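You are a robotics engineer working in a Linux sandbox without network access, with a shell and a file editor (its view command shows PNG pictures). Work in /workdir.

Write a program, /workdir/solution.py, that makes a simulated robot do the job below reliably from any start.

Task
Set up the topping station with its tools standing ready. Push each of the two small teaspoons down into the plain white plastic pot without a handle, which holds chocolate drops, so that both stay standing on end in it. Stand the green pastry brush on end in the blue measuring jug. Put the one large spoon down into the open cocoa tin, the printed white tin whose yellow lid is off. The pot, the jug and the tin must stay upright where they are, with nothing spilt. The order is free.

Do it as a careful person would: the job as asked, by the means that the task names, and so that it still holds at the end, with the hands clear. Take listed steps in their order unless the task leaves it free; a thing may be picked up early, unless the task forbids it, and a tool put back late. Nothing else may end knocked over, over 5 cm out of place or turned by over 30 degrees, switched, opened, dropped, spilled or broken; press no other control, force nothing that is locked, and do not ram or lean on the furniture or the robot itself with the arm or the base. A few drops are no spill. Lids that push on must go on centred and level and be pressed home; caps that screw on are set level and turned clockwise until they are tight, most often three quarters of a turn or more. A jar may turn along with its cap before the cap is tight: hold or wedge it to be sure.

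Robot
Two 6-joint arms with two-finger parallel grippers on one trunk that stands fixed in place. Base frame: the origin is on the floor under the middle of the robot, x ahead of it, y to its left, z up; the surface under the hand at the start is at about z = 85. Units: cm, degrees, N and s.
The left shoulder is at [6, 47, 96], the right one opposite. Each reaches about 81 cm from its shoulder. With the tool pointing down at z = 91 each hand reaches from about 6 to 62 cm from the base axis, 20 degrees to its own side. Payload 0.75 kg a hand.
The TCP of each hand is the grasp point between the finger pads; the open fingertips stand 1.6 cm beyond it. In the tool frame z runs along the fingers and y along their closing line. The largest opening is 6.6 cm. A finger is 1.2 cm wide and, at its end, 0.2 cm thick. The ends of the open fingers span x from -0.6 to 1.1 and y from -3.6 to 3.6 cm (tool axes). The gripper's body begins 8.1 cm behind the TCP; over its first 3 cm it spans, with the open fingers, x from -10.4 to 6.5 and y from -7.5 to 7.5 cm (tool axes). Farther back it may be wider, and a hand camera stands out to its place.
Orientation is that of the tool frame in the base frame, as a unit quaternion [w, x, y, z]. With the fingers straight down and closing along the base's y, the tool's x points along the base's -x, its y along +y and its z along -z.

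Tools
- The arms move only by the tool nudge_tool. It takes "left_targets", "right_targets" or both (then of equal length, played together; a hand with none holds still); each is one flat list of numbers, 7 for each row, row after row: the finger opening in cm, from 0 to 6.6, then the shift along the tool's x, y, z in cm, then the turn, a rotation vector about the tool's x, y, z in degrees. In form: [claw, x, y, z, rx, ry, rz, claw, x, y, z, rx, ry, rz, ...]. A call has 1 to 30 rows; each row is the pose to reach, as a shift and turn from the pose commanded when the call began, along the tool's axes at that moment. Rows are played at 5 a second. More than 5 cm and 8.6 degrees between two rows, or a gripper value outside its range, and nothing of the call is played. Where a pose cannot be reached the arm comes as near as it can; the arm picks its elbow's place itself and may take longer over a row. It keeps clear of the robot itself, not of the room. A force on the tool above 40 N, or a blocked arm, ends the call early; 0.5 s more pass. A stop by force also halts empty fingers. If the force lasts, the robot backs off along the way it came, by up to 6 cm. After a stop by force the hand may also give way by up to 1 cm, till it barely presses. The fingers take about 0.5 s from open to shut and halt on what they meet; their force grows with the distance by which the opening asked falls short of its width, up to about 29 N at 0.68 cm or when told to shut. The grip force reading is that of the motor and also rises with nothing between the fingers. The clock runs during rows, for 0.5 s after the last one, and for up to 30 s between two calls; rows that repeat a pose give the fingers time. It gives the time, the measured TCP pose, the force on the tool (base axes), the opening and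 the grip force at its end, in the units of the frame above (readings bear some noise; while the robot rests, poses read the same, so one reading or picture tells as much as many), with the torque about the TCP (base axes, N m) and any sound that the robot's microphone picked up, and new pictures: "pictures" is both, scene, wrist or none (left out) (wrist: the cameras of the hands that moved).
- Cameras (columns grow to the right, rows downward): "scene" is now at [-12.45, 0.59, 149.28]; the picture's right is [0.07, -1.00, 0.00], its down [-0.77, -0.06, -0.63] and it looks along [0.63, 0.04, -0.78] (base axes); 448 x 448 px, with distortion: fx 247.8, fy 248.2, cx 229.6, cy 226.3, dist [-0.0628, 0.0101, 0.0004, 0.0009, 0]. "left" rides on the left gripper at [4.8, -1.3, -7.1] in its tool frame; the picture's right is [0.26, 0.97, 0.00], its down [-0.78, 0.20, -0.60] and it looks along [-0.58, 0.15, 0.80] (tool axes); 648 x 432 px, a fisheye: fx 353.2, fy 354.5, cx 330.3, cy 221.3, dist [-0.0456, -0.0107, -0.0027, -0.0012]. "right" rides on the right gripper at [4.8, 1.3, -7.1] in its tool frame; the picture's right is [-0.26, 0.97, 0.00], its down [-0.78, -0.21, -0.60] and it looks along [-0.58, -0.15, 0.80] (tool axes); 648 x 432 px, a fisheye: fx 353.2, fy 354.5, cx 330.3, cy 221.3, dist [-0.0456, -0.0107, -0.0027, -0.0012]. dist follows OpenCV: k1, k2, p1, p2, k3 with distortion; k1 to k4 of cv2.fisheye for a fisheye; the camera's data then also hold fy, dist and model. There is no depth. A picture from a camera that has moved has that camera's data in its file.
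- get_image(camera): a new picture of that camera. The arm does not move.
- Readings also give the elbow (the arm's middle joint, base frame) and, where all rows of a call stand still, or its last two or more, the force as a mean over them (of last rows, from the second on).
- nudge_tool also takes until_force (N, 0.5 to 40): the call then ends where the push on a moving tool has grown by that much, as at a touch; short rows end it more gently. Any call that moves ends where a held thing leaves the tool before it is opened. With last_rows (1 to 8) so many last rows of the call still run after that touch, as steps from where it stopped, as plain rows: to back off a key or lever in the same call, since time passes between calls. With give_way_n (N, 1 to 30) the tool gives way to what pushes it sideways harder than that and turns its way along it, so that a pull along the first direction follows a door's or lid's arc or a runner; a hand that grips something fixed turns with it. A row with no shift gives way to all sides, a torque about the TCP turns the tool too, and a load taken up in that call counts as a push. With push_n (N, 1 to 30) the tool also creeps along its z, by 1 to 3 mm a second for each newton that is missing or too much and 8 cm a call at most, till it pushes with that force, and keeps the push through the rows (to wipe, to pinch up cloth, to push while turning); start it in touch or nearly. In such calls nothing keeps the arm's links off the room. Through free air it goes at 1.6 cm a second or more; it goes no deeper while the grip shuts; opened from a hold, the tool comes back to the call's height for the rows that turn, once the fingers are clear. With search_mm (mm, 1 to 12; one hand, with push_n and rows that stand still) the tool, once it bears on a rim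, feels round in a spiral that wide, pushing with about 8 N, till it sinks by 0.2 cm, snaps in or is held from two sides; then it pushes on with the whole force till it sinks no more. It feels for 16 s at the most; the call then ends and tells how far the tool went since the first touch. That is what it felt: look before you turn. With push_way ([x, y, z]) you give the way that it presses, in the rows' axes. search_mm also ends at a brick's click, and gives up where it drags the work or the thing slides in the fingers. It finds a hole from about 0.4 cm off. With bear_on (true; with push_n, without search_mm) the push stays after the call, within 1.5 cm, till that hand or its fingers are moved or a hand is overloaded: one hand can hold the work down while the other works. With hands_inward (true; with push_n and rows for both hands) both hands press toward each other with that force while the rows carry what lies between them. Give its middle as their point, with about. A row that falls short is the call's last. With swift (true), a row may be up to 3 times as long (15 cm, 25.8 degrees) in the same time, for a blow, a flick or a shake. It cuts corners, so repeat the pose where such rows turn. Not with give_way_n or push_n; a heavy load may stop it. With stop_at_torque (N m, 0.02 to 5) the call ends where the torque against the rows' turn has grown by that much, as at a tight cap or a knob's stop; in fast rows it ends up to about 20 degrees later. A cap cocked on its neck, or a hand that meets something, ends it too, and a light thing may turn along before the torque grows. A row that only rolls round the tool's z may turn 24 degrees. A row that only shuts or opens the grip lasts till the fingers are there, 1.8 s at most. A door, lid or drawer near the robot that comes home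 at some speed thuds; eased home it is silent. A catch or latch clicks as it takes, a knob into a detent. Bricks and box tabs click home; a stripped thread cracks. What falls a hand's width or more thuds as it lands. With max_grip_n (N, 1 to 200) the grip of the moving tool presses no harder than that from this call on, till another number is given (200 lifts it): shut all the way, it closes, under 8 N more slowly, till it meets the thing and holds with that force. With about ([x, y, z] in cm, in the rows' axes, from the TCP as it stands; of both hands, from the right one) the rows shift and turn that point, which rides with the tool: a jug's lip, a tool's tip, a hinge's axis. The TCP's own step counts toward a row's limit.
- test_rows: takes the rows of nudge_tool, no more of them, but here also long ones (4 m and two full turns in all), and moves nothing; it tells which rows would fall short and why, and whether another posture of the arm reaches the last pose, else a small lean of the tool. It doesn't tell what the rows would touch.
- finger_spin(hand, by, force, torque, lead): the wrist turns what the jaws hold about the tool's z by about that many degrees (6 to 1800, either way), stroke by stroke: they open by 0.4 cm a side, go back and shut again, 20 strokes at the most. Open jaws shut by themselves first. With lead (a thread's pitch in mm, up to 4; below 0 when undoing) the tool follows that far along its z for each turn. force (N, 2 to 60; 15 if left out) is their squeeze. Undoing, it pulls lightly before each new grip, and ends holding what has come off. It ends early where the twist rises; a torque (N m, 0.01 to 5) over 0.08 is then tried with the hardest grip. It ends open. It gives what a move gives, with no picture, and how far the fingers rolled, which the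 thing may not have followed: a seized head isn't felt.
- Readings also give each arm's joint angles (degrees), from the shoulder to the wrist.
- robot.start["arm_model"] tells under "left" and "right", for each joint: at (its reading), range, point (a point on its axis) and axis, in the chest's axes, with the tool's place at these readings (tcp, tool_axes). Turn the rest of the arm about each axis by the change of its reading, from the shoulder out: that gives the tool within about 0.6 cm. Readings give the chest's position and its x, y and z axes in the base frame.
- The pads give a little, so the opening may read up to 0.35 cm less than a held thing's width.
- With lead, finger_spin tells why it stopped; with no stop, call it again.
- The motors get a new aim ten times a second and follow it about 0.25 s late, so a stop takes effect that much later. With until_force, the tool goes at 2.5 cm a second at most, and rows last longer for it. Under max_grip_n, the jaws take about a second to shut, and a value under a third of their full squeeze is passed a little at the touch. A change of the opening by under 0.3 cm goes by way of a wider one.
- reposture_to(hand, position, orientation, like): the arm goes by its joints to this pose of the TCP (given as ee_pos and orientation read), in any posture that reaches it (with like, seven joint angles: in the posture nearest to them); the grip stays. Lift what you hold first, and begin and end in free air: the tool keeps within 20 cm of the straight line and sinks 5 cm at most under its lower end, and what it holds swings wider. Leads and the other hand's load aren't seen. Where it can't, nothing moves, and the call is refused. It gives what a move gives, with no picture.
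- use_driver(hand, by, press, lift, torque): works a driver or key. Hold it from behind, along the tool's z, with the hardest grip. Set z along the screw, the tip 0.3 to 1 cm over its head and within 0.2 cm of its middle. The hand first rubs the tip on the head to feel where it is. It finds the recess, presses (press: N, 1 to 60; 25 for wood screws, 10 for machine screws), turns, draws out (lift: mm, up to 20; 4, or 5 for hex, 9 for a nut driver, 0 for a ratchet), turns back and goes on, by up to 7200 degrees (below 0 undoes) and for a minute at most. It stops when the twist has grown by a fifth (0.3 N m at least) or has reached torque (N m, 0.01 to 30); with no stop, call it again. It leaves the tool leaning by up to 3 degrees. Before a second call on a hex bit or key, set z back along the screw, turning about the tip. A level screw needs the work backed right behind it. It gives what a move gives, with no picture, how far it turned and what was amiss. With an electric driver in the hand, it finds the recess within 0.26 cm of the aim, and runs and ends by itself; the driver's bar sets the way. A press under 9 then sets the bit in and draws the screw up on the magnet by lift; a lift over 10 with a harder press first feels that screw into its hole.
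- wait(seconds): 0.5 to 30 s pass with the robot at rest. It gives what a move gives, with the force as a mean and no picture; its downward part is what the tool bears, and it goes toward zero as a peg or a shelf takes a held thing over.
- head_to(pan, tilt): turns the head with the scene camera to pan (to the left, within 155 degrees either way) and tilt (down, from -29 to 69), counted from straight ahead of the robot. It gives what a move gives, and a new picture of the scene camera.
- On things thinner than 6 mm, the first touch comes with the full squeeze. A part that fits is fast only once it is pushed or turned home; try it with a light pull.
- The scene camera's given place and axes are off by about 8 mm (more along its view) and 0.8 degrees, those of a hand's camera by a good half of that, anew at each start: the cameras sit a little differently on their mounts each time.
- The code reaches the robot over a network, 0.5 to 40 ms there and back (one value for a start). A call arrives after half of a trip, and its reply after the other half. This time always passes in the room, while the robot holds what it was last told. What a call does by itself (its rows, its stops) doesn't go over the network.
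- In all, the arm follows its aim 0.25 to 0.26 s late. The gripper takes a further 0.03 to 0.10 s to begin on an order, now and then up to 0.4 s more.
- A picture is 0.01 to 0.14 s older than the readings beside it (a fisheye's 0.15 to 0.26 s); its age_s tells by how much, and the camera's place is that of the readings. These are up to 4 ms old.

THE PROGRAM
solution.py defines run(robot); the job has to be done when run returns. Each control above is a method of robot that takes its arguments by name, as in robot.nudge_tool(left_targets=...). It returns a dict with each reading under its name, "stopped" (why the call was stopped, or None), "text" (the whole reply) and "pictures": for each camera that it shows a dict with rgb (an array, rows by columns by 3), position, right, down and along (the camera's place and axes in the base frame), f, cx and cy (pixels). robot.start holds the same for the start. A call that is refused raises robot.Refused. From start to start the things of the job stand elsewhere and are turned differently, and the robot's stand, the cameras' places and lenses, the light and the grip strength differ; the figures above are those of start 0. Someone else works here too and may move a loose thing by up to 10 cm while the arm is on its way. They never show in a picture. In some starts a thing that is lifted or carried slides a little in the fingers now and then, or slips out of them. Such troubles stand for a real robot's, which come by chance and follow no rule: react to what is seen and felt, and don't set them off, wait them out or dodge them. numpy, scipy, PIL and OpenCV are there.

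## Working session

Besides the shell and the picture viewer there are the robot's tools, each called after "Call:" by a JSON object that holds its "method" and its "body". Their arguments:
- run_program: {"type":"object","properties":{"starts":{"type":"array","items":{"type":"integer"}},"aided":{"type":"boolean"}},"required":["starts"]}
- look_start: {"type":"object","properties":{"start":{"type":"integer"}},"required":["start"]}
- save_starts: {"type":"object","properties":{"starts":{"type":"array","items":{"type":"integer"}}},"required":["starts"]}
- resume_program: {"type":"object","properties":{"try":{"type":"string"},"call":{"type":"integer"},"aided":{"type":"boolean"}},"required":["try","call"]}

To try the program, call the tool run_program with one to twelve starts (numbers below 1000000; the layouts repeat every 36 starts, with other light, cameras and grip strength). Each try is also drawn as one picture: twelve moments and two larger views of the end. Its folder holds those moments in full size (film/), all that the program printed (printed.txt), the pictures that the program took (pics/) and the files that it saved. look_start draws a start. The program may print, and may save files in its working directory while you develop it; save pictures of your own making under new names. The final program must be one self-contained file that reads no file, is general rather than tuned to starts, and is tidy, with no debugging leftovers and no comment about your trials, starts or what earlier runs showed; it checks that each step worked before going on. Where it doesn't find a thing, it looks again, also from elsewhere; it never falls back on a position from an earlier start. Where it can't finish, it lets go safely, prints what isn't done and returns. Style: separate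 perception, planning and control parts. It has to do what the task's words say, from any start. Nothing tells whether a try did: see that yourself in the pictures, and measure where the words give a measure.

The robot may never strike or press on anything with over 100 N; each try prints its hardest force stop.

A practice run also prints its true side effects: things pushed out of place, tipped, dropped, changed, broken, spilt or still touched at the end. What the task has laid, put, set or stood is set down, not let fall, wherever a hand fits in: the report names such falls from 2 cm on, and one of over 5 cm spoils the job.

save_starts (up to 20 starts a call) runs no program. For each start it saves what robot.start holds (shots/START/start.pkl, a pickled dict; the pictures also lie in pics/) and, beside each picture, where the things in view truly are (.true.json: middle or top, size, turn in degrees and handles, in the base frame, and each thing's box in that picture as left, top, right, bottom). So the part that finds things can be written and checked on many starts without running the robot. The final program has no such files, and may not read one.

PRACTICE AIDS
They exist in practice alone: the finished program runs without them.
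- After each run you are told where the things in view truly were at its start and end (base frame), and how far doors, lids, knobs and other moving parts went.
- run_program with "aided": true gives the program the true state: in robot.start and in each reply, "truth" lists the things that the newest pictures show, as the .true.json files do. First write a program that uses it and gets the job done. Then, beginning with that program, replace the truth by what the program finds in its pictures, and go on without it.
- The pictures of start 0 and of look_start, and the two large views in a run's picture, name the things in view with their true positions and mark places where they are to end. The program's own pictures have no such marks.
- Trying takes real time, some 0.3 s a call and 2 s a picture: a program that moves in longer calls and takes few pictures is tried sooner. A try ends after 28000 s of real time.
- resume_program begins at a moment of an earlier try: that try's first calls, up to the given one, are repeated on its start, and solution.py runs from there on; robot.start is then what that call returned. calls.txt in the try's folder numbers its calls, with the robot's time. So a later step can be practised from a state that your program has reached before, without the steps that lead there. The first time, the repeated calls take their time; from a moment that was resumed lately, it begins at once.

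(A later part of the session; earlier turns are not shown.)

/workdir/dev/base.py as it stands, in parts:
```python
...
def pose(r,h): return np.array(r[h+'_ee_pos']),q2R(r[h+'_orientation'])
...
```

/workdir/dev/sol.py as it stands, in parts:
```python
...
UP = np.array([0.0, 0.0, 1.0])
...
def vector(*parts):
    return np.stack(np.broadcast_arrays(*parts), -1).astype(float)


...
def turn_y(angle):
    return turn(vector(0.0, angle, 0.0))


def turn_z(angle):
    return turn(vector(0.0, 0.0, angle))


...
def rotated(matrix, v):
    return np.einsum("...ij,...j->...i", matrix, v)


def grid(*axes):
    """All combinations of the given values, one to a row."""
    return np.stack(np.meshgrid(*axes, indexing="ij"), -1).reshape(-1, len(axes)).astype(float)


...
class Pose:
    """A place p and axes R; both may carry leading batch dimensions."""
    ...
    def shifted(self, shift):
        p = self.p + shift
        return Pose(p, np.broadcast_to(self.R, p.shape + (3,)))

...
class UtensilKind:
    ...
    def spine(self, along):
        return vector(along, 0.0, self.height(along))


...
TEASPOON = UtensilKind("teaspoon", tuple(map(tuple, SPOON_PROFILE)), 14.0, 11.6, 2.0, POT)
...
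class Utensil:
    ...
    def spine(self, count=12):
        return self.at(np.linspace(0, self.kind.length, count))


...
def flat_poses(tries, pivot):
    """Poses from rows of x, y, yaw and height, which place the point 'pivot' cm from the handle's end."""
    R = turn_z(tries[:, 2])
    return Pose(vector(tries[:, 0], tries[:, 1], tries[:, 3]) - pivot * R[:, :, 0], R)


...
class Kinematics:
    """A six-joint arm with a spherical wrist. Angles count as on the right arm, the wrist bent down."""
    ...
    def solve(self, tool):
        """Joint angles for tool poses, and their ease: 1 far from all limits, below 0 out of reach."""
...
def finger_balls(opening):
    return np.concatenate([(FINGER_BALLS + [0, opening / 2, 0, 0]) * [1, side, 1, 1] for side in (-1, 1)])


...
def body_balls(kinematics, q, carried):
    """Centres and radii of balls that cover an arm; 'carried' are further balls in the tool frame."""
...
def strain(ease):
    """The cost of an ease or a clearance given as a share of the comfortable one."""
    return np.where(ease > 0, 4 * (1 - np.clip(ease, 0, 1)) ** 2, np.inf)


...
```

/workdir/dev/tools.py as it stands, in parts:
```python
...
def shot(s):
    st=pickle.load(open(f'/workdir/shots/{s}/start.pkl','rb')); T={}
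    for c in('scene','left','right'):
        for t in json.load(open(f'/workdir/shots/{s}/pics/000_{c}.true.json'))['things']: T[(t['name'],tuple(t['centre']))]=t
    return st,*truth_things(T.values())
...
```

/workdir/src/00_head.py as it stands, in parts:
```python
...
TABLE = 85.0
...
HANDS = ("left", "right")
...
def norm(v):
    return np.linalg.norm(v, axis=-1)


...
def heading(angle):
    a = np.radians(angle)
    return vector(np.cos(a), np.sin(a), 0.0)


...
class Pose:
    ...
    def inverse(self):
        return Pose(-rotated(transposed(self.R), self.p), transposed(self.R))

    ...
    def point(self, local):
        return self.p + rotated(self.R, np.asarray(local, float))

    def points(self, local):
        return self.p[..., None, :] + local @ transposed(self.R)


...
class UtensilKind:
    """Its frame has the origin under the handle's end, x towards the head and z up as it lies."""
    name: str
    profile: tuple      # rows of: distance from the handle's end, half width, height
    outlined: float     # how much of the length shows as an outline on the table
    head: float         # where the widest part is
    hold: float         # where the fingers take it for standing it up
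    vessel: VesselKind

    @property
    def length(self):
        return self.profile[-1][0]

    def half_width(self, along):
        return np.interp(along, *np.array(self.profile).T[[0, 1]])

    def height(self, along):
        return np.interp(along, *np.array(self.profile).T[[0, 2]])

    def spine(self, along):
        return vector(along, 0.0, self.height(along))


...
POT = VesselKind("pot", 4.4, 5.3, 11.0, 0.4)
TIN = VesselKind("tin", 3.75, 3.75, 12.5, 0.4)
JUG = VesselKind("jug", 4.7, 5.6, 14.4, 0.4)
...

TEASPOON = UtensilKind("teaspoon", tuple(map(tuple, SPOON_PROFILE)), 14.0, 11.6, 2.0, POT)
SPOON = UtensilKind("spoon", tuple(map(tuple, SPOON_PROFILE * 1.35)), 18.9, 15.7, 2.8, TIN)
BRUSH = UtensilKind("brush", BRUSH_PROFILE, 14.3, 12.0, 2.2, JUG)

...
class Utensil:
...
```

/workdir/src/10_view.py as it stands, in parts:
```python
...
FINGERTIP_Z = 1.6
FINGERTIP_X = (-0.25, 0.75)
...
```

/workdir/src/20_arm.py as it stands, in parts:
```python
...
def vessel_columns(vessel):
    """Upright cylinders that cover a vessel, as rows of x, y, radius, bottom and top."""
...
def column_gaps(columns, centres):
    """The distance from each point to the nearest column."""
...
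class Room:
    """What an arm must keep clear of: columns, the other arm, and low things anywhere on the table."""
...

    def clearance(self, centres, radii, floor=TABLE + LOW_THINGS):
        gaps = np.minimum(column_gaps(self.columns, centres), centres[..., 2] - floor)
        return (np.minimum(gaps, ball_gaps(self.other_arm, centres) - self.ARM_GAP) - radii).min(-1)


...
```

```bash
cd /workdir; cat src/30_control.py; cat dev/tools.py dev/logger.py dev/build.sh dev/t_scene.py dev/t_dbg.py dev/mont.py; ls dev
```

```text
# ======================================================================================
# Control: moving the soft arms
# ======================================================================================

class Trouble(Exception):
    """A step did not work; the job looks anew and tries again."""


class Link:
    """The robot with its newest readings."""

    def __init__(self, robot):
        self.robot = robot
        self.readings = dict(robot.start)

    def call(self, name, **arguments):
        try:
            reply = getattr(self.robot, name)(**arguments)
        except self.robot.Refused as refusal:
            raise Trouble(f"{name} was refused: {refusal}") from refusal
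        self.readings.update(reply)
        return reply

    def picture(self, camera):
        return self.call("get_image", camera=camera)["pictures"][camera]


def subdivided(kinematics, knots, step, swing):
    """Joint knots with more between them, so that the tool goes at most 'step' cm and 'swing' degrees."""
    path = [knots[0]]
    for a, b in zip(knots, knots[1:]):
        t = np.linspace(0, 1, 9)[:, None]
        tools = kinematics.tool(a + (b - a) * t)
        turned = norm(rotvec_of(transposed(tools.R[:-1]) @ tools.R[1:]))
        need = 8 * max(norm(np.diff(tools.p, axis=0)).max() / step, turned.max() / swing, np.abs(b - a).max() / 90)
        path += list(a + (b - a) * np.linspace(0, 1, int(need) + 2)[1:, None])


class Arm:
    """One arm. Each joint trails its command by its friction, which the commands make up for."""

    def __init__(self, link, hand):
        self.link, self.hand = link, hand
        self.kinematics = Kinematics(link.readings["arm_model"][hand], np.array(link.readings["chest position"]))
        self.command = self.q
        self.ways = np.zeros(6)
        self.bias = -self.trail(self.q, self.ways)
        self.claw = FULL_OPENING
        self.mount_errors = []
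        self.load = None

    @property
    def q(self):
        return self.kinematics.angles(self.link.readings[self.hand + "_joint angles"])

    @property
    def tool(self):
        return self.kinematics.tool(self.q)

    @property
    def opening(self):
        return self.link.readings[self.hand + "_opening"]

    def carried(self):
        """Balls that cover the fingers and what they hold, in the tool frame."""
        fingers = finger_balls(self.opening)
        return np.concatenate([fingers, utensil_balls(self.load.kind, self.load.pose)]) if self.load else fingers

    def balls(self):
        return body_balls(self.kinematics, self.q, self.carried())

    def trail(self, q, ways):
        """The reading less the command, for joints that last moved in the given ways (1 or -1)."""
        elbow, wrist, tool = self.kinematics.links(q)
        out = heading(q[0])
        load = ((elbow - self.kinematics.shoulder) @ out + 0.5 * (wrist - elbow) @ out + 0.15 * (tool.p - wrist) @ out) / 30
        middle = np.array([0, 0.2 + 1.0 * load, 0.43, 0, 0.1, 0])
        friction = np.array([0.14, 0.45 + 0.6 * abs(load), 0.33, 0.16, 0.2, 0.25])
        return middle - friction * ways

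    def follow(self, knots, step=3.5, learn=True, start=None):
        """Moves through joint knots. With 'start', goes on from that aim, as when pressing on something."""
        before = self.q
        path = subdivided(self.kinematics, [before if start is None else start, *knots], step, 2.1 * step)
        commands, reached = [self.command], path[0].copy()
        moved = np.zeros(6)
        for i, q in enumerate(path[1:], 1):
            ahead = path[min(i + 1, len(path) - 1)] - reached
            ways = np.where(np.abs(ahead) > 0.15, np.sign(ahead), self.ways)
            if (ways != self.ways).any():
                commands.append(reached - self.trail(reached, ways) - self.bias)
            aim = np.where(ways * (q - reached) > 0, q, reached)
            moved = np.where(ways != self.ways, 0, moved) + np.abs(aim - reached)
            self.ways, reached = ways, aim
            commands.append(reached - self.trail(reached, ways) - self.bias)
        commands = np.clip(commands, self.kinematics.limits[0] + 0.5, self.kinematics.limits[1] - 0.5)
        self.play([*subdivided(self.kinematics, commands, 4.7, 8.2)[1:], commands[-1]])
        if learn:
            miss = self.q - self.command - self.trail(self.q, self.ways) - self.bias
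            self.bias += np.where(moved > 0.25, 0.8, 0.4) * miss

    def play(self, commands):
        """Plays joint commands as rows of the tool."""
        for i in range(0, len(commands), 30):
            chunk = np.array(commands[i:i + 30])
            relative = self.kinematics.tool(self.command).inverse() @ self.kinematics.tool(chunk)
            rows = np.c_[np.full(len(chunk), self.claw), relative.p, rotvec_of(relative.R)]
            reply = self.link.call("nudge_tool", **{self.hand + "_targets": rows.ravel().tolist()})
            self.command = chunk[-1]
            if reply["stopped"] or np.abs(self.q - self.command).max() > 12:
                self.take_bearings()
                raise Trouble(f"the {self.hand} arm was stopped: {reply['stopped']}")

    def take_bearings(self):
        """After a stop the command is unknown: takes it from the readings."""
        self.command, self.ways = self.q, np.zeros(6)
        self.bias = -self.trail(self.q, self.ways)

    def grip(self, claw):
        self.claw = claw
        self.play([self.command] * 4)

    def line(self, start, goal):
        """Joint knots along a straight line of the tool."""
        swing = rotvec_of(start.R.T @ goal.R)
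        t = np.linspace(0, 1, int(norm(goal.p - start.p) / 1.5 + norm(swing) / 4) + 2)[1:, None]
        knots, ease = self.kinematics.solve(Pose(start.p + (goal.p - start.p) * t, start.R @ turn(swing * t)))
        if ease.min() < -0.15 or np.abs(np.diff(np.vstack([self.q, knots]), axis=0)).max() > 60:
            raise Trouble(f"the {self.hand} hand cannot go straight there")
        return knots

    def slide_to(self, goal, step=1.5, within=0.25):
        """Goes straight to a pose through free air and corrects until it is there."""
        for _ in range(3):
            self.follow(self.line(self.tool, goal), step)
            if norm(self.tool.p - goal.p) < within:
                return
        if norm(self.tool.p - goal.p) > 1.5:
            raise Trouble(f"the {self.hand} hand was held up on its way")

    def press(self, way, most, lag=0.5, step=0.35):
        """Creeps along a way until the hand falls behind by 'lag' cm. Tells whether it met something."""
        origin = self.tool
        aim, q = origin, self.q
        for depth in np.linspace(0, most, int(np.ceil(most / step)) + 1)[1:]:
            goal = origin.shifted(way * depth)
            knots = self.line(aim, goal)
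            self.follow(knots, 1.0, learn=False, start=q)
            aim, q = goal, knots[-1]
            if depth - (self.tool.p - origin.p) @ way > lag:
                return True
        return False

    def view(self):
        """A picture of the hand's camera, set right by the fingers and with the fingers masked."""
        view, tool = View(self.link.picture(self.hand)), self.tool
        if self.opening > FULL_OPENING - 0.1 and len(self.mount_errors) < 5:
            error = camera_mount_error(view, tool)
            self.mount_errors += [] if error is None else [error]
        if self.mount_errors:
            view.pose = view.pose.shifted(tool.R @ np.median(self.mount_errors, 0))
        for side in (-1, 1):
            view.hide(tool.point(finger_body(side, self.opening)), 5 if self.mount_errors else 20)
        return view
import sys,pickle,json,time; sys.path.insert(0,'/workdir/dev')
from sol import *
from mont import mont
np.set_printoptions(precision=2,suppress=True,linewidth=200)
def draw_pts(im,view,P,col=(0,0,255),r=0):
    for u,v in view.project(np.asarray(P).reshape(-1,3)):
        if abs(u)<3000 and abs(v)<3000: cv2.circle(im,(int(round(u)),int(round(v))),r,col,-1)
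def bgr(view,gamma=0.75,mask=False):
    im=(255*(view.rgb[...,::-1]/255.)**gamma).astype(np.uint8)
    if mask: im[view.free==0]=(im[view.free==0]*0.6+[60,0,60]).astype(np.uint8)
    return np.ascontiguousarray(im)
def draw_ut(im,view,u,col=(0,0,255),r=0): draw_pts(im,view,u.pose.points(flat_outline(u.kind)[0]),col,r)
def draw_ves(im,view,v,col=(0,0,255),r=0):
    ray=view.pose.p-v.foot; P,_=vessel_outline(v.kind,norm(ray[:2]),90-angle_between(ray,UP)); draw_pts(im,view,vessel_frames(view,v.foot).points(P),col,r)
def truth_things(T):
    U=[];V={}
    for t in T:
        c=np.array(t['centre'],float); n=t['name']
        k={'teaspoon':TEASPOON,'spoon':SPOON,'pastry brush':BRUSH}.get(n)
        if k and not (k is BRUSH and c[0]>54):
            R=turn_z(t['yaw']); U.append(Utensil(k,Pose(np.array([*c[:2],85])-R[:,0]*k.length/2,R)))
        k={'cocoa tin':TIN,'chocolate drop pot':POT,'measuring jug':JUG}.get(n)
        if k: V[k]=Vessel(k,np.array([*c[:2],85])-(1.5*heading(t['yaw']) if k is JUG else 0),handle_bearings=(t['yaw'],) if k is JUG else ())
    return U,V
def shot(s):
    st=pickle.load(open(f'/workdir/shots/{s}/start.pkl','rb')); T={}
    for c in('scene','left','right'):
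        for t in json.load(open(f'/workdir/shots/{s}/pics/000_{c}.true.json'))['things']: T[(t['name'],tuple(t['centre']))]=t
    return st,*truth_things(T.values())
def tool_of(r,h):
    q=r[h+'_orientation']; return Pose(np.array(r[h+'_ee_pos']),Rotation.from_quat([*q[1:],q[0]]).as_matrix())


import pickle as _pk, sys as _sys
class Logged:
    def __init__(s,robot): s.robot=robot; s.start=robot.start; s.Refused=robot.Refused; s.log=[('start',{},robot.start)]; s.notes=[]
    def __getattr__(s,n):
        def f(**k):
            r=getattr(s.robot,n)(**k); s.log.append((n,k,{a:b for a,b in r.items()})); return r
        return f
    def save(s): _pk.dump(dict(log=s.log,notes=s.notes),open('log.pkl','wb'))
#!/bin/bash
# build.sh [extra dev file]
cd /workdir; cat src/*.py $1 > solution.py; cat src/*.py > dev/sol.py
from tools import *
for s in map(int,sys.argv[1:]):
    st,U,V=shot(s); t0=time.time(); view=View(st['pictures']['scene'],2); out=f'{s:2d}'
    area=grid(np.arange(30,85,1.),np.arange(-62,55,1.),(TABLE,))
    for k in VESSELS:
        v=find_vessel(view,k,area,1.0); e=v.foot-V[k].foot; out+=f' {k.name} {v.score:.2f} ({e[0]:.1f},{e[1]:.1f})'+('!!' if norm(e)>3.5 else '')
        if k is JUG: out+=' h'+('ok' if min(abs(wrapped(np.array(v.handle_bearings)-V[k].handle_bearings[0])))<12 else 'BAD')+str(len(v.handle_bearings))
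        view.hide(vessel_body(v),3)
    t1=time.time(); area=grid(np.arange(17,66,.5),np.arange(-62,62,.5),(TABLE,)); out+=' |'
    for u in find_utensils(view,(TEASPOON,SPOON),area)[:5]+find_utensils(view,(BRUSH,),area):
        m=min(U,key=lambda t:norm(t.middle-u.middle)); ok=m.kind is u.kind and norm(m.middle-u.middle)<3 and abs(wrapped(m.yaw-u.yaw))<10
        out+=f' {u.kind.name[0]}{u.score:.2f}'+('' if ok else f'X({u.middle[0]:.0f},{u.middle[1]:.0f})')
    print(out,f'| {t1-t0:.1f} {time.time()-t1:.1f}s',flush=True)
from tools import *
ims=[]
for s in map(int,sys.argv[1:]):
    st,U,V=shot(s); view=View(st['pictures']['scene'],2); im=bgr(view)
    for k in VESSELS:
        v=find_vessel(view,k,V[k].foot+grid(steps(4,1),steps(4,1),(0,)),1.0); draw_ves(im,view,v); print(s,k.name,round(v.score,2),v.foot-V[k].foot)
    for u in U:
        f=refit_utensil(view,u,u.kind.outlined/2,4,8); draw_ut(im,view,f,(0,255,0)); print('   ',u.kind.name,round(f.score,2),f.middle-u.middle,end='')
    print()
    c=view.project(np.array([48,np.mean([u.middle[1] for u in U]),85])).astype(int); x0=max(c[0]-240,0); y0=max(c[1]-150,0)
    ims+=[im[y0:y0+290,x0:x0+480],(view.edges.any*255).astype(np.uint8)[y0:y0+290,x0:x0+480]]
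mont(ims,4,'m.png')
import sys,cv2,numpy as np
def mont(ims,cols,out,scale=1.0,labels=None):
    h=max(i.shape[0] for i in ims); w=max(i.shape[1] for i in ims)
    rows=(len(ims)+cols-1)//cols; M=np.zeros((rows*h,cols*w,3),np.uint8)
    for k,i in enumerate(ims):
        i=np.ascontiguousarray(i)
        if i.ndim==2: i=cv2.cvtColor(i,cv2.COLOR_GRAY2BGR)
        if labels: i=i.copy(); cv2.putText(i,str(labels[k]),(4,16),0,0.5,(0,255,255),1)
        M[k//cols*h:k//cols*h+i.shape[0],k%cols*w:k%cols*w+i.shape[1]]=i
    if scale!=1: M=cv2.resize(M,None,fx=scale,fy=scale,interpolation=cv2.INTER_AREA if scale<1 else cv2.INTER_CUBIC)
    cv2.imwrite(out,M)
if __name__=='__main__':
    mont([cv2.imread(f) for f in sys.argv[4:]],int(sys.argv[1]),sys.argv[3],float(sys.argv[2]),[f.split('/')[-1] for f in sys.argv[4:]])
base.py
build.sh
e1.py
e2.py
e3.py
e4.py
e5.py
logger.py
m.png
mont.py
o1.txt
o2.txt
overlay.py
sheet0.png
sheet1.png
sheet2.png
sheet3.png
sol.py
survey.py
survey.txt
t_dbg.py
t_scene.py
tools.py
view.py
x.py
```

View /workdir/start0/pics/000_scene.png

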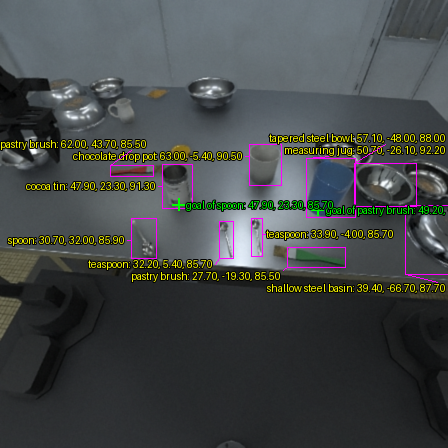

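```bash
cd /workdir; cat dev/e5.py; dev/build.sh; cd dev; time python t_dbg.py 0 1 2 3 4 5
```

```text
def run(robot):
    robot=Logged(robot); link=Link(robot); arms={h:Arm(link,h) for h in HANDS}
    try:
        for h,arm in arms.items():
            arm.follow([np.array([0,-45,105,0,110,0.])]); print(h,arm.q,arm.tool.p,arm.command)
        link.call('head_to',pan=0,tilt=44)
        rng=np.random.default_rng(1)
        for h,arm in arms.items():
            sg=1 if h=='left' else -1
            for q in ([-40*sg,-5,80,0,85,0],[-35*sg,30,55,40,40,-40],[-45*sg,15,70,-20,70,40],[-25*sg,-20,100,10,80,-40],[-30*sg,35,35,-30,50,40],[-40*sg,10,65,10,90,0],[-45*sg,-10,85,20,60,20],[-50*sg,20,50,-20,80,-20],[0,-45,105,0,110,0]):
                q=np.array(q,float); arm.follow([q]); robot.notes.append((h,arm.q,arm.command.copy(),arm.ways.copy(),q)); e1=arm.tool.p-arm.kinematics.tool(q).p
                if q[0]==0: break
                g=arm.tool.shifted(rng.uniform(-1,1,3)); arm.follow(arm.line(arm.tool,g),1.5); e2=arm.tool.p-g.p
                g=arm.tool.shifted(np.array([0,0,-6.])); arm.follow(arm.line(arm.tool,g),1.5); e3=arm.tool.p-g.p; robot.notes.append((h,arm.q,arm.command.copy(),arm.ways.copy(),None))
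                print(h,e1.round(2),e2.round(2),e3.round(2))
                if q[0] in(-40*sg,) and q[1]<0: arm.view()
    finally: robot.save()
0 jug 0.55 [ 2.07 -1.38  0.  ]
0 tin 0.65 [3.62 0.31 0.  ]
0 pot 0.42 [ 3.69 -1.38  0.  ]
    teaspoon 0.42 [ 2.18 -0.86  0.  ]    teaspoon 0.45 [ 2.16 -0.22  0.  ]    brush 0.2 [ 1.06 -3.82  0.  ]    spoon 0.23 [2.63 0.66 0.  ]
1 jug 0.7 [-0.41 -0.23  0.  ]
1 tin 0.57 [-1. -1.  0.]
1 pot 0.52 [-0.81 -0.88  0.  ]
    teaspoon 0.46 [-0.09 -0.94  0.  ]    teaspoon 0.43 [-0.18 -1.32  0.  ]    brush 0.3 [-0.28 -0.39  0.  ]    spoon 0.39 [-0.45 -1.8   0.  ]
2 jug 0.69 [1.14 0.62 0.  ]
2 tin 0.44 [1.24 0.38 0.  ]
2 pot 0.46 [1.   0.24 0.  ]
    teaspoon 0.39 [0.59 0.76 0.  ]    teaspoon 0.64 [0.87 0.46 0.  ]    brush 0.57 [0.77 0.48 0.  ]    spoon 0.3 [0.45 0.23 0.  ]
3 jug 0.79 [-1.62  2.07  0.  ]
3 tin 0.6 [-1.38  0.66  0.  ]
3 pot 0.48 [-2.07  1.38  0.  ]
    teaspoon 0.53 [-1.09  1.48  0.  ]    teaspoon 0.51 [-0.69  1.34  0.  ]    brush 0.44 [-0.21  1.8   0.  ]    spoon 0.32 [-1.19  0.88  0.  ]
4 jug 0.62 [ 0.26 -0.35  0.  ]
4 tin 0.52 [-0.12 -0.19  0.  ]
4 pot 0.55 [ 0.47 -0.43  0.  ]
    teaspoon 0.25 [-0.   -0.46  0.  ]    teaspoon 0.4 [ 0.27 -0.45  0.  ]    brush 0.7 [ 0.32 -0.32  0.  ]    spoon 0.38 [ 0.22 -0.75  0.  ]
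5 jug 0.68 [-0.26  0.83  0.  ]
5 tin 0.47 [3.84 3.57 0.  ]
5 pot 0.39 [-0.81  0.38  0.  ]
    teaspoon 0.5 [-0.49  0.29  0.  ]    teaspoon 0.26 [-0.77 -0.45  0.  ]    brush 0.59 [-0.1   0.66  0.  ]    spoon 0.27 [-1.14 -0.68  0.  ]
real	0m10.949s
user	0m10.653s
sys	0m0.877s
```

View /workdir/dev/m.png

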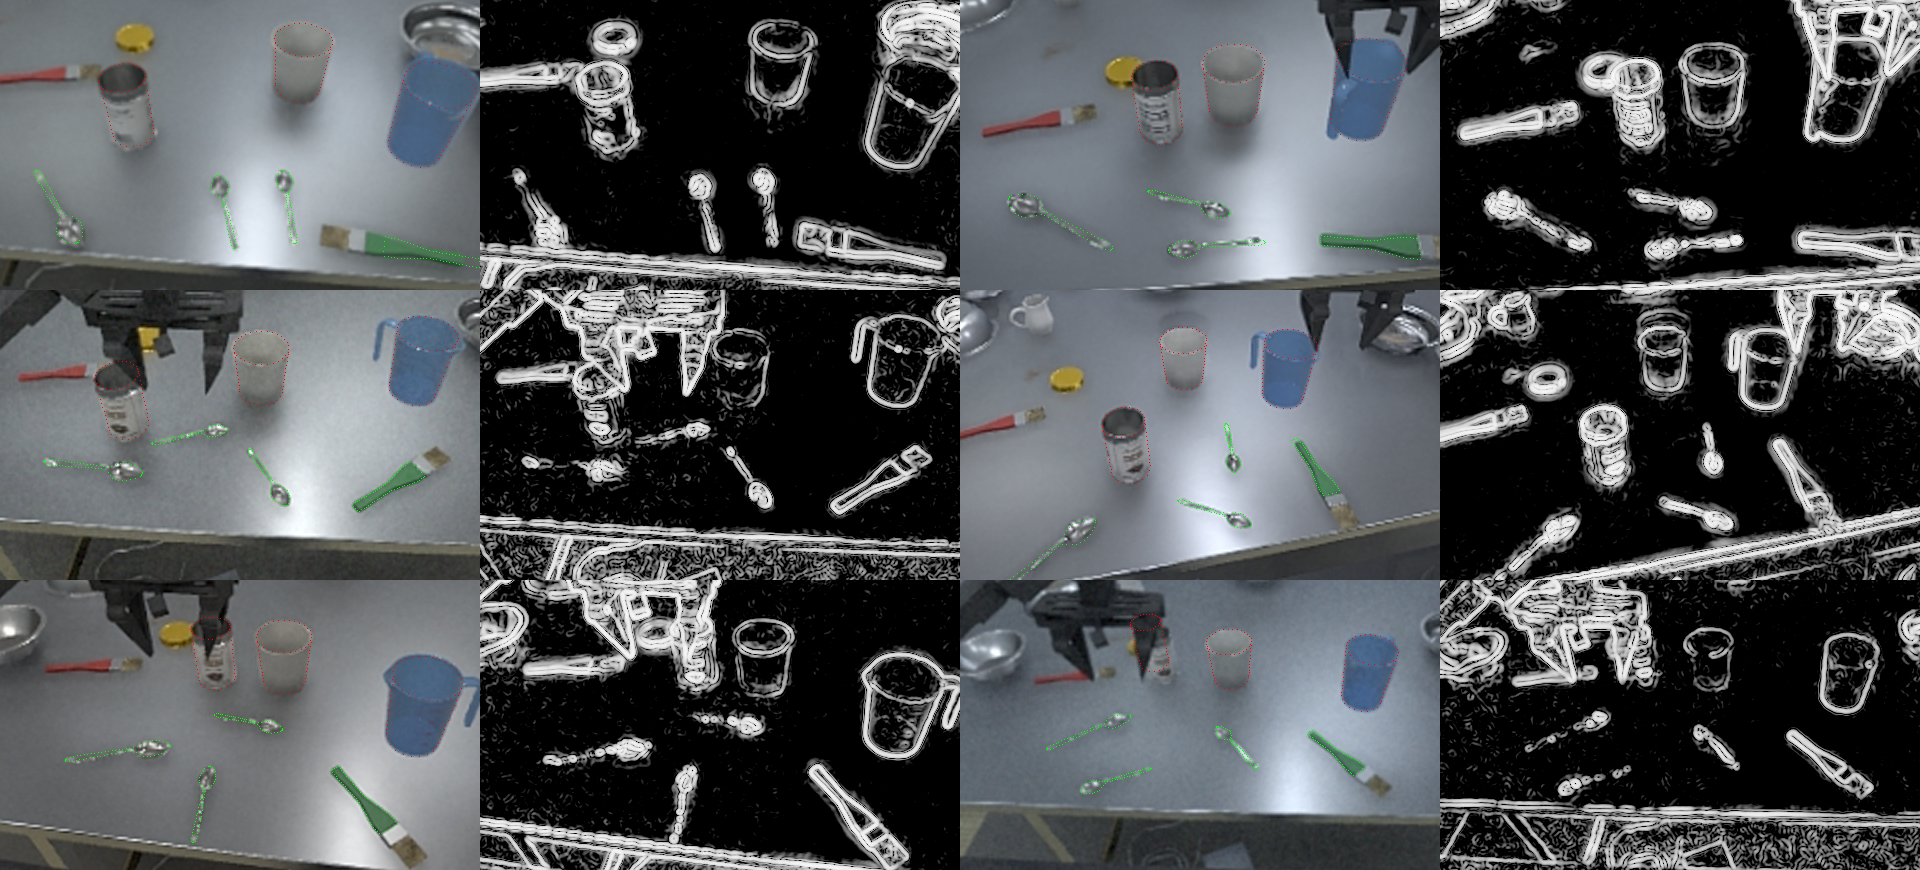

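```bash
cd /workdir; cat > src/21_plan.py <<'EOF'


# ======================================================================================
# Planning: grasps, standing places and viewpoints
# ======================================================================================

NARROW_OPENING = 3.4
HOVER = 7.0
CARRY = 19.0
OVER_RIM = 3.0


def grasp_pose(kind, side, tilt):
    """The tool in the frame of a lying utensil: tilted towards its head, the fingertips on the table.

    With side 1 the camera is on the side of the head, with -1 on that of the handle's end.
    """
    cos, sin = np.cos(np.radians(tilt)), np.sin(np.radians(tilt))
    x, z = side * vector(cos, 0, sin), vector(sin, 0, -cos)
    R = np.stack([x, np.cross(z, x), z], -1)
    lowest = vector(np.mean(FINGERTIP_X) - 0.55 * side, 0, FINGERTIP_Z)
    return Pose(vector(kind.hold - 0.4, 0, 0) - R @ lowest, R)


def column_costs(kinematics, room, tools, heights, carried, floor):
    """The strain of going straight up and down through the heights over each tool pose."""
    q, ease = kinematics.solve(Pose(tools.p[:, None], tools.R[:, None]).shifted(np.outer(heights, UP)))
    costs = strain(ease.min(-1)) + strain(1.5 - np.abs(np.diff(q, axis=1)).max((1, 2)) / 60)
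    able = np.isfinite(costs)
    if able.any():
        clearance = room.clearance(*body_balls(kinematics, q[able], carried), floor).min(-1)
        costs[able] += 1.5 * strain((clearance - 0.8) / 3.2)
    return costs


def lying_costs(kinematics, room, grasp, poses):
    """The strain of taking up, or laying down, a utensil that lies in each of the poses."""
    return column_costs(kinematics, room, poses @ grasp, (0, HOVER, 13, CARRY), finger_balls(NARROW_OPENING), 0)


def standing_poses(kind, vessel, standing):
    """Poses of a utensil with its tip on the vessel's floor, clear of what stands there, and their costs."""
    spots = grid((-2.0, 0, 2.0), (-2.0, 0, 2.0))[[1, 3, 5, 7]] if kind is TEASPOON else np.zeros((1, 2))
    rows = grid(np.arange(0, 360, 12), (-6, 0, 6, 12), np.arange(len(spots)))
    facing, spot = turn_z(rows[:, 0]), spots[rows[:, 2].astype(int)]
    R = facing @ turn_y(90 + rows[:, 1])
    tips = vessel.foot + rotated(facing, vector(spot[:, 0], spot[:, 1], vessel.kind.floor))
    return Pose(tips - rotated(R, kind.spine(kind.length)), R), (rows[:, 1] / (7 if kind is TEASPOON else 12)) ** 2
EOF
cat > dev/t_plan.py <<'EOF'
from tools import *
st,U,V=shot(0); k=Kinematics(st['arm_model']['right'],np.array(st['chest position'])); print(k.limits,k.lengths,k.shoulder)
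for s in (0,):
    import json
    for t in json.load(open(f'/workdir/shots/{s}/pics/000_scene.true.json'))['things']: print(t)
EOF
dev/build.sh; cd dev; python t_plan.py | cut -c1-260
```

```text
[[-175. -104.    2. -175. -105. -175.]
 [ 175.   70.  178.  175.  126.  175.]] [30.59 30.   19.97] [  6.02 -47.    96.01]
{'name': 'teaspoon', 'centre': [33.9, -4.0, 85.7], 'size': [14.0, 2.9, 1.4], 'yaw': 9.0, 'tilt': 0, 'foot_top_z': [85.0, 86.4], 'handles': [[32.0, -4.3, 85.7]], 'box': [251, 218, 262, 256]}
{'name': 'chocolate drop pot', 'centre': [63.0, -5.4, 90.5], 'size': [11.0, 10.7, 11.0], 'yaw': 132.0, 'tilt': 0, 'foot_top_z': [85.0, 96.0], 'box': [249, 144, 281, 185]}
{'name': 'teaspoon', 'centre': [32.2, 5.4, 85.7], 'size': [14.0, 2.9, 1.4], 'yaw': 17.0, 'tilt': 0, 'foot_top_z': [85.0, 86.4], 'handles': [[30.4, 4.8, 85.7]], 'box': [219, 221, 233, 258]}
{'name': 'pastry brush', 'centre': [27.7, -19.3, 85.5], 'size': [21.0, 3.8, 1.1], 'yaw': 82.0, 'tilt': 0, 'foot_top_z': [84.9, 86.1], 'box': [287, 247, 345, 267]}
{'name': 'measuring jug', 'centre': [50.7, -26.1, 92.2], 'size': [17.3, 12.0, 14.5], 'yaw': 5.0, 'tilt': 0, 'foot_top_z': [85.0, 99.5], 'handles': [[58.7, -25.4, 93.0]], 'box': [306, 158, 355, 217]}
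{'name': 'spoon', 'centre': [30.7, 32.0, 85.9], 'size': [18.9, 3.9, 1.8], 'yaw': -141.0, 'tilt': 0, 'foot_top_z': [85.0, 86.8], 'handles': [[32.7, 33.7, 85.8]], 'box': [131, 218, 156, 258]}
{'name': 'cocoa tin', 'centre': [47.9, 23.3, 91.3], 'size': [7.8, 7.8, 12.6], 'yaw': 141.0, 'tilt': 0, 'foot_top_z': [85.0, 97.6], 'box': [162, 164, 192, 208]}
{'name': 'shallow steel basin', 'centre': [39.4, -66.7, 87.7], 'size': [26.5, 26.5, 5.4], 'yaw': -90.0, 'tilt': 180, 'foot_top_z': [85.0, 90.4], 'box': [405, 205, 469, 274]}
{'name': 'tapered steel bowl', 'centre': [57.1, -48.0, 88.0], 'size': [20.8, 20.8, 6.1], 'yaw': -90.0, 'tilt': 0, 'foot_top_z': [85.0, 91.1], 'box': [354, 163, 416, 206]}
{'name': 'pastry brush', 'centre': [62.0, 43.7, 85.5], 'size': [21.0, 3.8, 1.1], 'yaw': -78.0, 'tilt': 0, 'foot_top_z': [84.9, 86.1], 'box': [110, 165, 153, 176]}
```

```bash
cd /workdir; ls runs/008_start5/pics runs/006_start0/pics runs/007_start0/pics; python dev/mont.py 3 0.7 dev/m.png $(ls runs/008_start5/pics/*left*.png runs/008_start5/pics/*right*.png runs/006_start0/pics/*.png | grep -v scene | head -9)
```

```text
runs/006_start0/pics:
000_left.json
000_left.png
000_right.json
000_right.png
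000_scene.json
000_scene.png
002_right.json
002_right.png
006_left.json
006_left.png
011_left.json
011_left.png
013_left.json
013_left.png
016_left.json
016_left.png

runs/007_start0/pics:
000_left.json
000_left.png
000_right.json
000_right.png
000_scene.json
000_scene.png

runs/008_start5/pics:
000_left.json
000_left.png
000_right.json
000_right.png
000_scene.json
000_scene.png
003_scene.json
003_scene.png
008_left.json
008_left.png
043_right.json
043_right.png
```

View /workdir/dev/m.png

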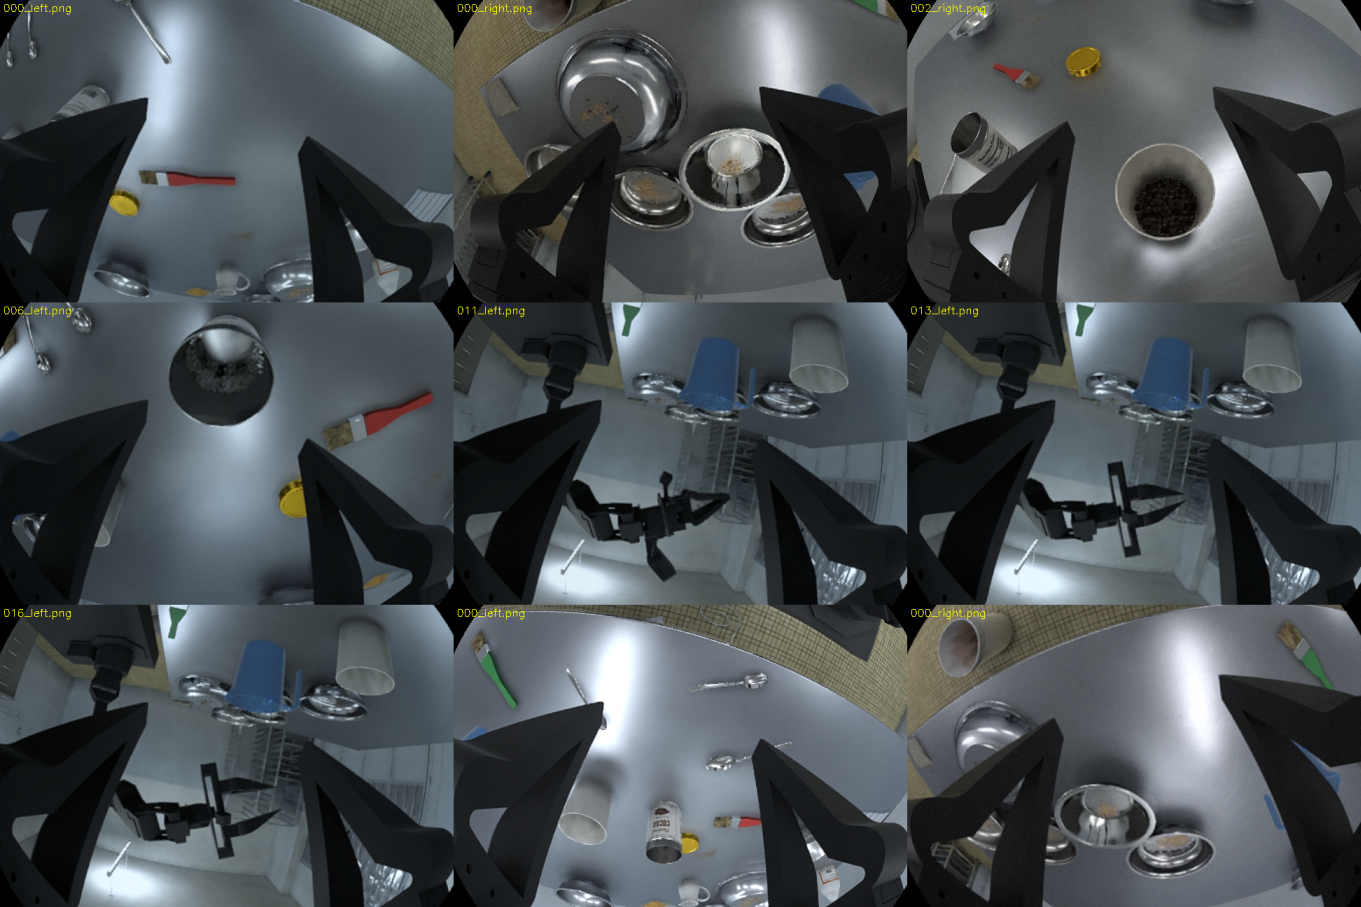

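```bash
cd /workdir; cat > src/21_plan.py <<'EOF'


# ======================================================================================
# Planning: grasps, standing places and viewpoints
# ======================================================================================

NARROW_OPENING = 3.4
HOVER = 7.0
CARRY = 19.0
OVER_RIM = 3.0
RELAY_COST = 4.0


def grasp_pose(kind, side, tilt):
    """The tool in the frame of a lying utensil: tilted towards its head, the fingertips on the table.

    With side 1 the camera is on the side of the head, with -1 on that of the handle's end.
    """
    cos, sin = np.cos(np.radians(tilt)), np.sin(np.radians(tilt))
    x, z = side * vector(cos, 0, sin), vector(sin, 0, -cos)
    R = np.stack([x, np.cross(z, x), z], -1)
    lowest = vector(np.mean(FINGERTIP_X) - 0.55 * side, 0, FINGERTIP_Z)
    return Pose(vector(kind.hold - 0.4, 0, 0) - R @ lowest, R)


def lift_costs(kinematics, tools, heights, clearance):
    """The strain of going straight up and down through the heights over each tool pose."""
    q, ease = kinematics.solve(tools[:, None].shifted(np.outer(heights, UP)))
    costs = strain(ease.min(-1)) + strain(2 - np.abs(np.diff(q, axis=1)).max((1, 2)) / 30)
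    able = np.isfinite(costs)
    if able.any():
        costs[able] += 1.5 * strain(clearance(q[able]).min(-1))
    return costs


def lying_costs(kinematics, room, grasp, poses):
    """The strain of taking up, or laying down, a utensil that lies in each of the poses."""
    def clearance(q):
        return (room.clearance(*body_balls(kinematics, q, finger_balls(NARROW_OPENING)), 0) - 0.8) / 3.2
    return lift_costs(kinematics, poses @ grasp, (0, HOVER, 13, CARRY), clearance)


def standing_poses(kind, vessel):
    """Poses of a utensil with its tip on the vessel's floor, and their costs.

    Two teaspoons share the pot, so they go off its middle, and the first rather not near the hand.
    """
    shared = kind is TEASPOON
    rows = grid(np.arange(0, 360, 10), (-6, 0, 6, 12), np.arange(0, 360, 45) if shared else (0,))
    facing, lean, side = rows.T
    R = turn_z(facing) @ turn_y(90 + lean)
    spots = vessel.foot + heading(facing + side) * (2.1 if shared else 0) + UP * (vessel.kind.floor + 3)
    costs = (lean / (7 if shared else 14)) ** 2 + shared * 0.4 * (1 + np.cos(np.radians(side)))
    return Pose(spots - rotated(R, kind.spine(kind.length - 3)), R), costs


def plan_stand(kinematics, room, load, vessel, standing):
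    """The best pose in the vessel for a held utensil, clear of those standing there, and its cost."""
    kind = load.kind
    poses, costs = standing_poses(kind, vessel)
    own = vessel_columns(vessel)
    handles = [(*point[:2], 0.7, point[2] - 1, point[2] + 0.5) for other in standing for point in other.spine()]
    for other in standing:
        apart = norm(poses.points(kind.spine(np.array([2, kind.head])))[..., None, :2] - other.spine()[:, :2])
        costs += strain((apart.min((1, 2)) - 1.8) / 2.0)

    def clearance(q):
        centres, radii = body_balls(kinematics, q, finger_balls(1.5))
        tight = (column_gaps(np.array([*own, *handles]), centres) - radii).min(-1)
        return np.minimum((room.without(own).clearance(centres, radii) - 0.8) / 3.2, (tight + 0.3) / 1.8)

    top = vessel.kind.height + OVER_RIM
    costs += lift_costs(kinematics, poses @ load.pose.inverse(), np.linspace(0, top, 4), clearance)
    return poses[np.argmin(costs)], costs.min()


@dataclass
class Plan:
    """Which hand takes a utensil and how. With 'relay' it first lays it down there, to take it anew."""
    cost: float
    hand: str
    grasp: Pose
    relay: Pose = None


def plan_pick(arms, rooms, utensil, vessel, standing, bare_poses):
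    """The easiest way to get a lying utensil into its vessel, or None."""
    kind = utensil.kind
    ways = []
    for hand, side, tilt in itertools.product(HANDS, (1, -1), kind.tilts):
        grasp = grasp_pose(kind, side, tilt)
        pick = lying_costs(arms[hand], rooms[hand], grasp, utensil.pose[None])[0] + tilt / 100
        stand = plan_stand(arms[hand], rooms[hand], Utensil(kind, grasp.inverse()), vessel, standing)[1]
        ways.append((hand, grasp, pick, stand))
    plans = [Plan(pick + stand, hand, grasp) for hand, grasp, pick, stand in ways]
    if min(plan.cost for plan in plans) > RELAY_COST + 1 and len(bare_poses.p):
        lying = [lying_costs(arms[hand], rooms[hand], grasp, bare_poses) for hand, grasp, _, _ in ways]
        onward = np.min([costs + way[3] for costs, way in zip(lying, ways)], 0)
        for costs, (hand, grasp, pick, _) in zip(lying, ways):
            total = RELAY_COST + pick + costs + onward + norm(bare_poses.p - utensil.pose.p) / 100
            plans.append(Plan(total.min(), hand, grasp, bare_poses[np.argmin(total)]))
    best = min(plans, key=lambda plan: plan.cost)
    return best if np.isfinite(best.cost) else None
EOF
python - <<'EOF'
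import re
p='/workdir/src/00_head.py'; s=open(p).read()
s=s.replace("""    hold: float         # where the fingers take it for standing it up
""","""    hold: float         # where the fingers take it for standing it up
    tilts: tuple        # how far the fingers may lean towards the head as they take it
""")
s=s.replace("14.0, 11.6, 2.0, POT","14.0, 11.6, 2.0, (20, 26, 32), POT").replace("18.9, 15.7, 2.8, TIN","18.9, 15.7, 2.8, (5, 15, 25), TIN").replace("14.3, 12.0, 2.2, JUG","14.3, 12.0, 2.2, (5, 14, 22), JUG")
open(p,'w').write(s)
p='/workdir/src/20_arm.py'; s=open(p).read()
s=s.replace("""    def clearance(self, centres, radii, floor""","""    def without(self, columns):
        return Room(self.columns[norm(self.columns[:, None] - columns).min(1) > 0], self.other_arm)

    def clearance(self, centres, radii, floor""")
open(p,'w').write(s)
EOF
cat > dev/t_plan.py <<'EOF'
from tools import *
PARK=np.array([0,-45,105,0,110,0.])
n=0
for s in map(int,sys.argv[1:]):
    st,U,V=shot(s); K={h:Kinematics(st['arm_model'][h],np.array(st['chest position'])) for h in HANDS}
    cols=np.concatenate([vessel_columns(v) for v in V.values()])
    rooms={h:Room(cols,body_balls(K[o],PARK,finger_balls(6.6))) for h,o in zip(HANDS,HANDS[::-1])}
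    out=f'{s:2d}'; standing=[]; t0=time.time()
    for u in sorted(U,key=lambda u:u.kind.length):
        rows=grid(np.arange(34,50,4.),np.arange(-30,31,5.),np.arange(0,360,20.),(TABLE,)); bare=flat_poses(rows,u.kind.length/2)
        sp=bare.points(u.kind.spine(np.linspace(0,u.kind.length,6))); ok=(column_gaps(cols,sp).min(1)>5)&(sp[...,0].min(1)>29)
        for o in U:
            if o is not u: ok&=norm(sp[:,:,None]-o.spine()).min((1,2))>5
        st_=[o for o in standing if o.kind is u.kind]
        p=plan_pick(K,rooms,u,V[u.kind.vessel],st_,bare[ok])
        if p is None: out+=f' | {u.kind.name[0]} NONE'; continue
        tilt=np.degrees(np.arcsin(p.grasp.R[0,2])); side=int(np.sign(p.grasp.R[0,0]))
        out+=f' | {u.kind.name[0]} {p.hand[0]}{side:+d} t{tilt:2.0f} c{p.cost:4.1f} '+('RELAY' if p.relay else '     ')
        if not p.relay:
            pose,c=plan_stand(K[p.hand],rooms[p.hand],Utensil(u.kind,p.grasp.inverse()),V[u.kind.vessel],st_); standing.append(Utensil(u.kind,pose)); out+=f'l{np.degrees(np.arcsin(-pose.R[2,2])):3.0f} s{c:4.1f}'
        else: out+=' '*10
    print(out,f'{time.time()-t0:.1f}s',flush=True)
EOF
dev/build.sh; cd dev; (python t_plan.py $(seq 0 17) > o1.txt &  python t_plan.py $(seq 18 35) > o2.txt; wait; cat o1.txt o2.txt)
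```

```text
 0 | t r+1 t26 c 1.9      l -0 s 1.6 | t r+1 t32 c 7.3      l  6 s 6.9 | s l+1 t 5 c 0.1      l -0 s 0.0 | b r+1 t 5 c 0.1      l -0 s 0.0 1.4s
 1 | t l+1 t32 c 7.7 RELAY           | t r+1 t26 c 1.0      l -0 s 0.8 | s l+1 t 5 c 0.1      l -0 s 0.0 | b r+1 t 5 c 0.1      l -0 s 0.0 1.5s
 2 | t NONE | t NONE | s l+1 t 5 c 0.1      l -0 s 0.0 | b r+1 t 5 c 0.1      l -0 s 0.0 1.4s
 3 | t NONE | t NONE | s l-1 t15 c 0.5      l -6 s 0.4 | b r-1 t 5 c 2.7      l -6 s 0.4 1.4s
 4 | t NONE | t l+1 t26 c 1.0      l -0 s 0.8 | s l+1 t 5 c 0.1      l -0 s 0.0 | b NONE 1.6s
 5 | t r+1 t32 c 6.8 RELAY           | t l+1 t20 c 2.2      l -0 s 2.0 | s l+1 t 5 c 0.1      l -0 s 0.0 | b NONE 1.4s
 6 | t NONE | t l+1 t32 c 7.6 RELAY           | s l+1 t 5 c 0.1      l -0 s 0.0 | b r+1 t 5 c 0.1      l -0 s 0.0 1.0s
 7 | t r+1 t32 c 1.0      l -0 s 0.5 | t l-1 t32 c 5.1 RELAY           | s NONE | b r+1 t 5 c 0.1      l -0 s 0.0 2.4s
 8 | t l-1 t32 c 4.3      l -0 s 2.1 | t l+1 t26 c 6.2      l  6 s 6.0 | s l+1 t 5 c 0.1      l -0 s 0.0 | b r-1 t22 c 1.9      l 12 s 1.6 1.4s
 9 | t r+1 t26 c 4.2      l  6 s 4.0 | t l+1 t32 c 2.6      l  6 s 2.3 | s l+1 t 5 c 0.1      l -0 s 0.0 | b r+1 t 5 c 0.4      l  6 s 0.3 1.2s
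10 | t NONE | t r+1 t20 c 2.3      l -0 s 2.1 | s l+1 t 5 c 4.7      l -0 s 0.0 | b r+1 t 5 c 0.1      l -0 s 0.0 1.4s
11 | t l+1 t32 c 0.8      l -0 s 0.5 | t l+1 t20 c 2.3      l -0 s 1.8 | s l-1 t15 c 0.5      l -6 s 0.4 | b NONE 1.9s
12 | t NONE | t l+1 t26 c 1.9      l -0 s 1.6 | s NONE | b r+1 t 5 c 0.1      l -0 s 0.0 1.6s
13 | t NONE | t r+1 t32 c 0.8      l -0 s 0.5 | s r-1 t25 c 1.6      l  6 s 0.7 | b r+1 t 5 c 0.1      l -0 s 0.0 2.2s
14 | t l+1 t32 c 1.1      l -0 s 0.6 | t l+1 t20 c 3.7      l -0 s 1.7 | s NONE | b r-1 t 5 c 2.8      l -6 s 0.4 2.4s
15 | t NONE | t NONE | s l+1 t 5 c 0.1      l -0 s 0.0 | b r+1 t 5 c 0.1      l -0 s 0.0 1.4s
16 | t r+1 t20 c 2.6      l -0 s 2.4 | t NONE | s l+1 t 5 c 0.1      l -0 s 0.0 | b r+1 t 5 c 0.2      l  6 s 0.2 1.7s
17 | t r-1 t32 c 2.8      l -0 s 2.3 | t r+1 t20 c 2.7      l -0 s 2.5 | s l+1 t 5 c 0.1      l -0 s 0.0 | b r+1 t 5 c 0.1      l -0 s 0.0 1.1s
18 | t l+1 t26 c 3.8      l -0 s 1.1 | t l+1 t32 c 1.6      l -0 s 1.2 | s l-1 t25 c 0.5      l -0 s 0.0 | b r-1 t14 c 0.1      l -0 s 0.0 1.4s
19 | t r+1 t32 c 0.8      l -0 s 0.5 | t l-1 t32 c 6.6 RELAY           | s r+1 t25 c 2.6      l 12 s 0.7 | b r+1 t 5 c 0.1      l -0 s 0.0 2.9s
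20 | t r-1 t32 c 6.2      l -0 s 1.8 | t r+1 t32 c 2.3      l  6 s 2.0 | s r+1 t25 c 0.5      l  6 s 0.3 | b r+1 t 5 c 0.1      l -0 s 0.0 1.6s
21 | t r+1 t32 c 3.4      l -0 s 0.5 | t l-1 t32 c 5.4 RELAY           | s l+1 t 5 c 0.1      l -0 s 0.0 | b r+1 t 5 c 0.1      l -0 s 0.0 1.9s
22 | t l+1 t32 c 8.0 RELAY           | t NONE | s l+1 t 5 c 0.1      l -0 s 0.0 | b NONE 2.4s
23 | t NONE | t l-1 t20 c 9.6 RELAY           | s l+1 t 5 c 0.1      l -0 s 0.0 | b r+1 t 5 c 0.1      l -0 s 0.0 1.6s
24 | t r+1 t32 c 0.8      l -0 s 0.5 | t NONE | s l+1 t 5 c 0.1      l -0 s 0.0 | b r+1 t 5 c 0.1      l -0 s 0.0 1.9s
25 | t r+1 t32 c 7.7 RELAY           | t l+1 t20 c 2.1      l -0 s 1.9 | s l+1 t 5 c 0.1      l -0 s 0.0 | b r-1 t 5 c 4.3      l -6 s 0.5 1.0s
26 | t r+1 t32 c 1.7      l -0 s 1.2 | t r+1 t20 c 3.1      l -0 s 2.4 | s r-1 t25 c 6.3 RELAY           | b r+1 t 5 c 0.1      l -0 s 0.0 1.8s
27 | t l+1 t26 c 1.1      l -0 s 0.8 | t l+1 t26 c 1.2      l -0 s 0.9 | s l+1 t 5 c 1.2      l -0 s 0.0 | b r+1 t14 c 0.1      l -0 s 0.0 1.6s
28 | t r+1 t32 c 7.6 RELAY           | t r+1 t32 c 8.1 RELAY           | s NONE | b r+1 t 5 c 0.1      l -0 s 0.0 1.1s
29 | t r+1 t26 c 1.7      l -0 s 1.4 | t r+1 t26 c 3.6      l  6 s 2.7 | s NONE | b r+1 t 5 c 0.1      l -0 s 0.0 1.4s
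30 | t r+1 t32 c 3.1      l  6 s 2.8 | t NONE | s l+1 t 5 c 0.1      l -0 s 0.0 | b NONE 1.4s
31 | t NONE | t r-1 t26 c 2.4      l -6 s 1.9 | s l+1 t25 c 0.2      l -0 s 0.0 | b r+1 t 5 c 0.1      l -0 s 0.0 1.7s
32 | t r-1 t26 c 2.8      l -6 s 2.6 | t r+1 t26 c 1.3      l -0 s 1.1 | s l+1 t 5 c 0.1      l -0 s 0.0 | b r+1 t 5 c 0.1      l -0 s 0.0 1.4s
33 | t NONE | t r+1 t26 c 1.3      l -0 s 1.1 | s l+1 t 5 c 0.1      l -0 s 0.0 | b r+1 t 5 c 0.1      l -0 s 0.0 1.4s
34 | t l+1 t26 c 2.3      l -0 s 2.1 | t r+1 t32 c11.6 RELAY           | s l+1 t 5 c 0.1      l -0 s 0.0 | b r-1 t 5 c 6.5      l -0 s 3.1 1.6s
35 | t r+1 t26 c 1.4      l -0 s 1.2 | t l+1 t26 c 1.3      l -0 s 1.1 | s l+1 t 5 c 0.1      l -0 s 0.0 | b r+1 t 5 c 0.1      l -0 s 0.0 2.2s
```

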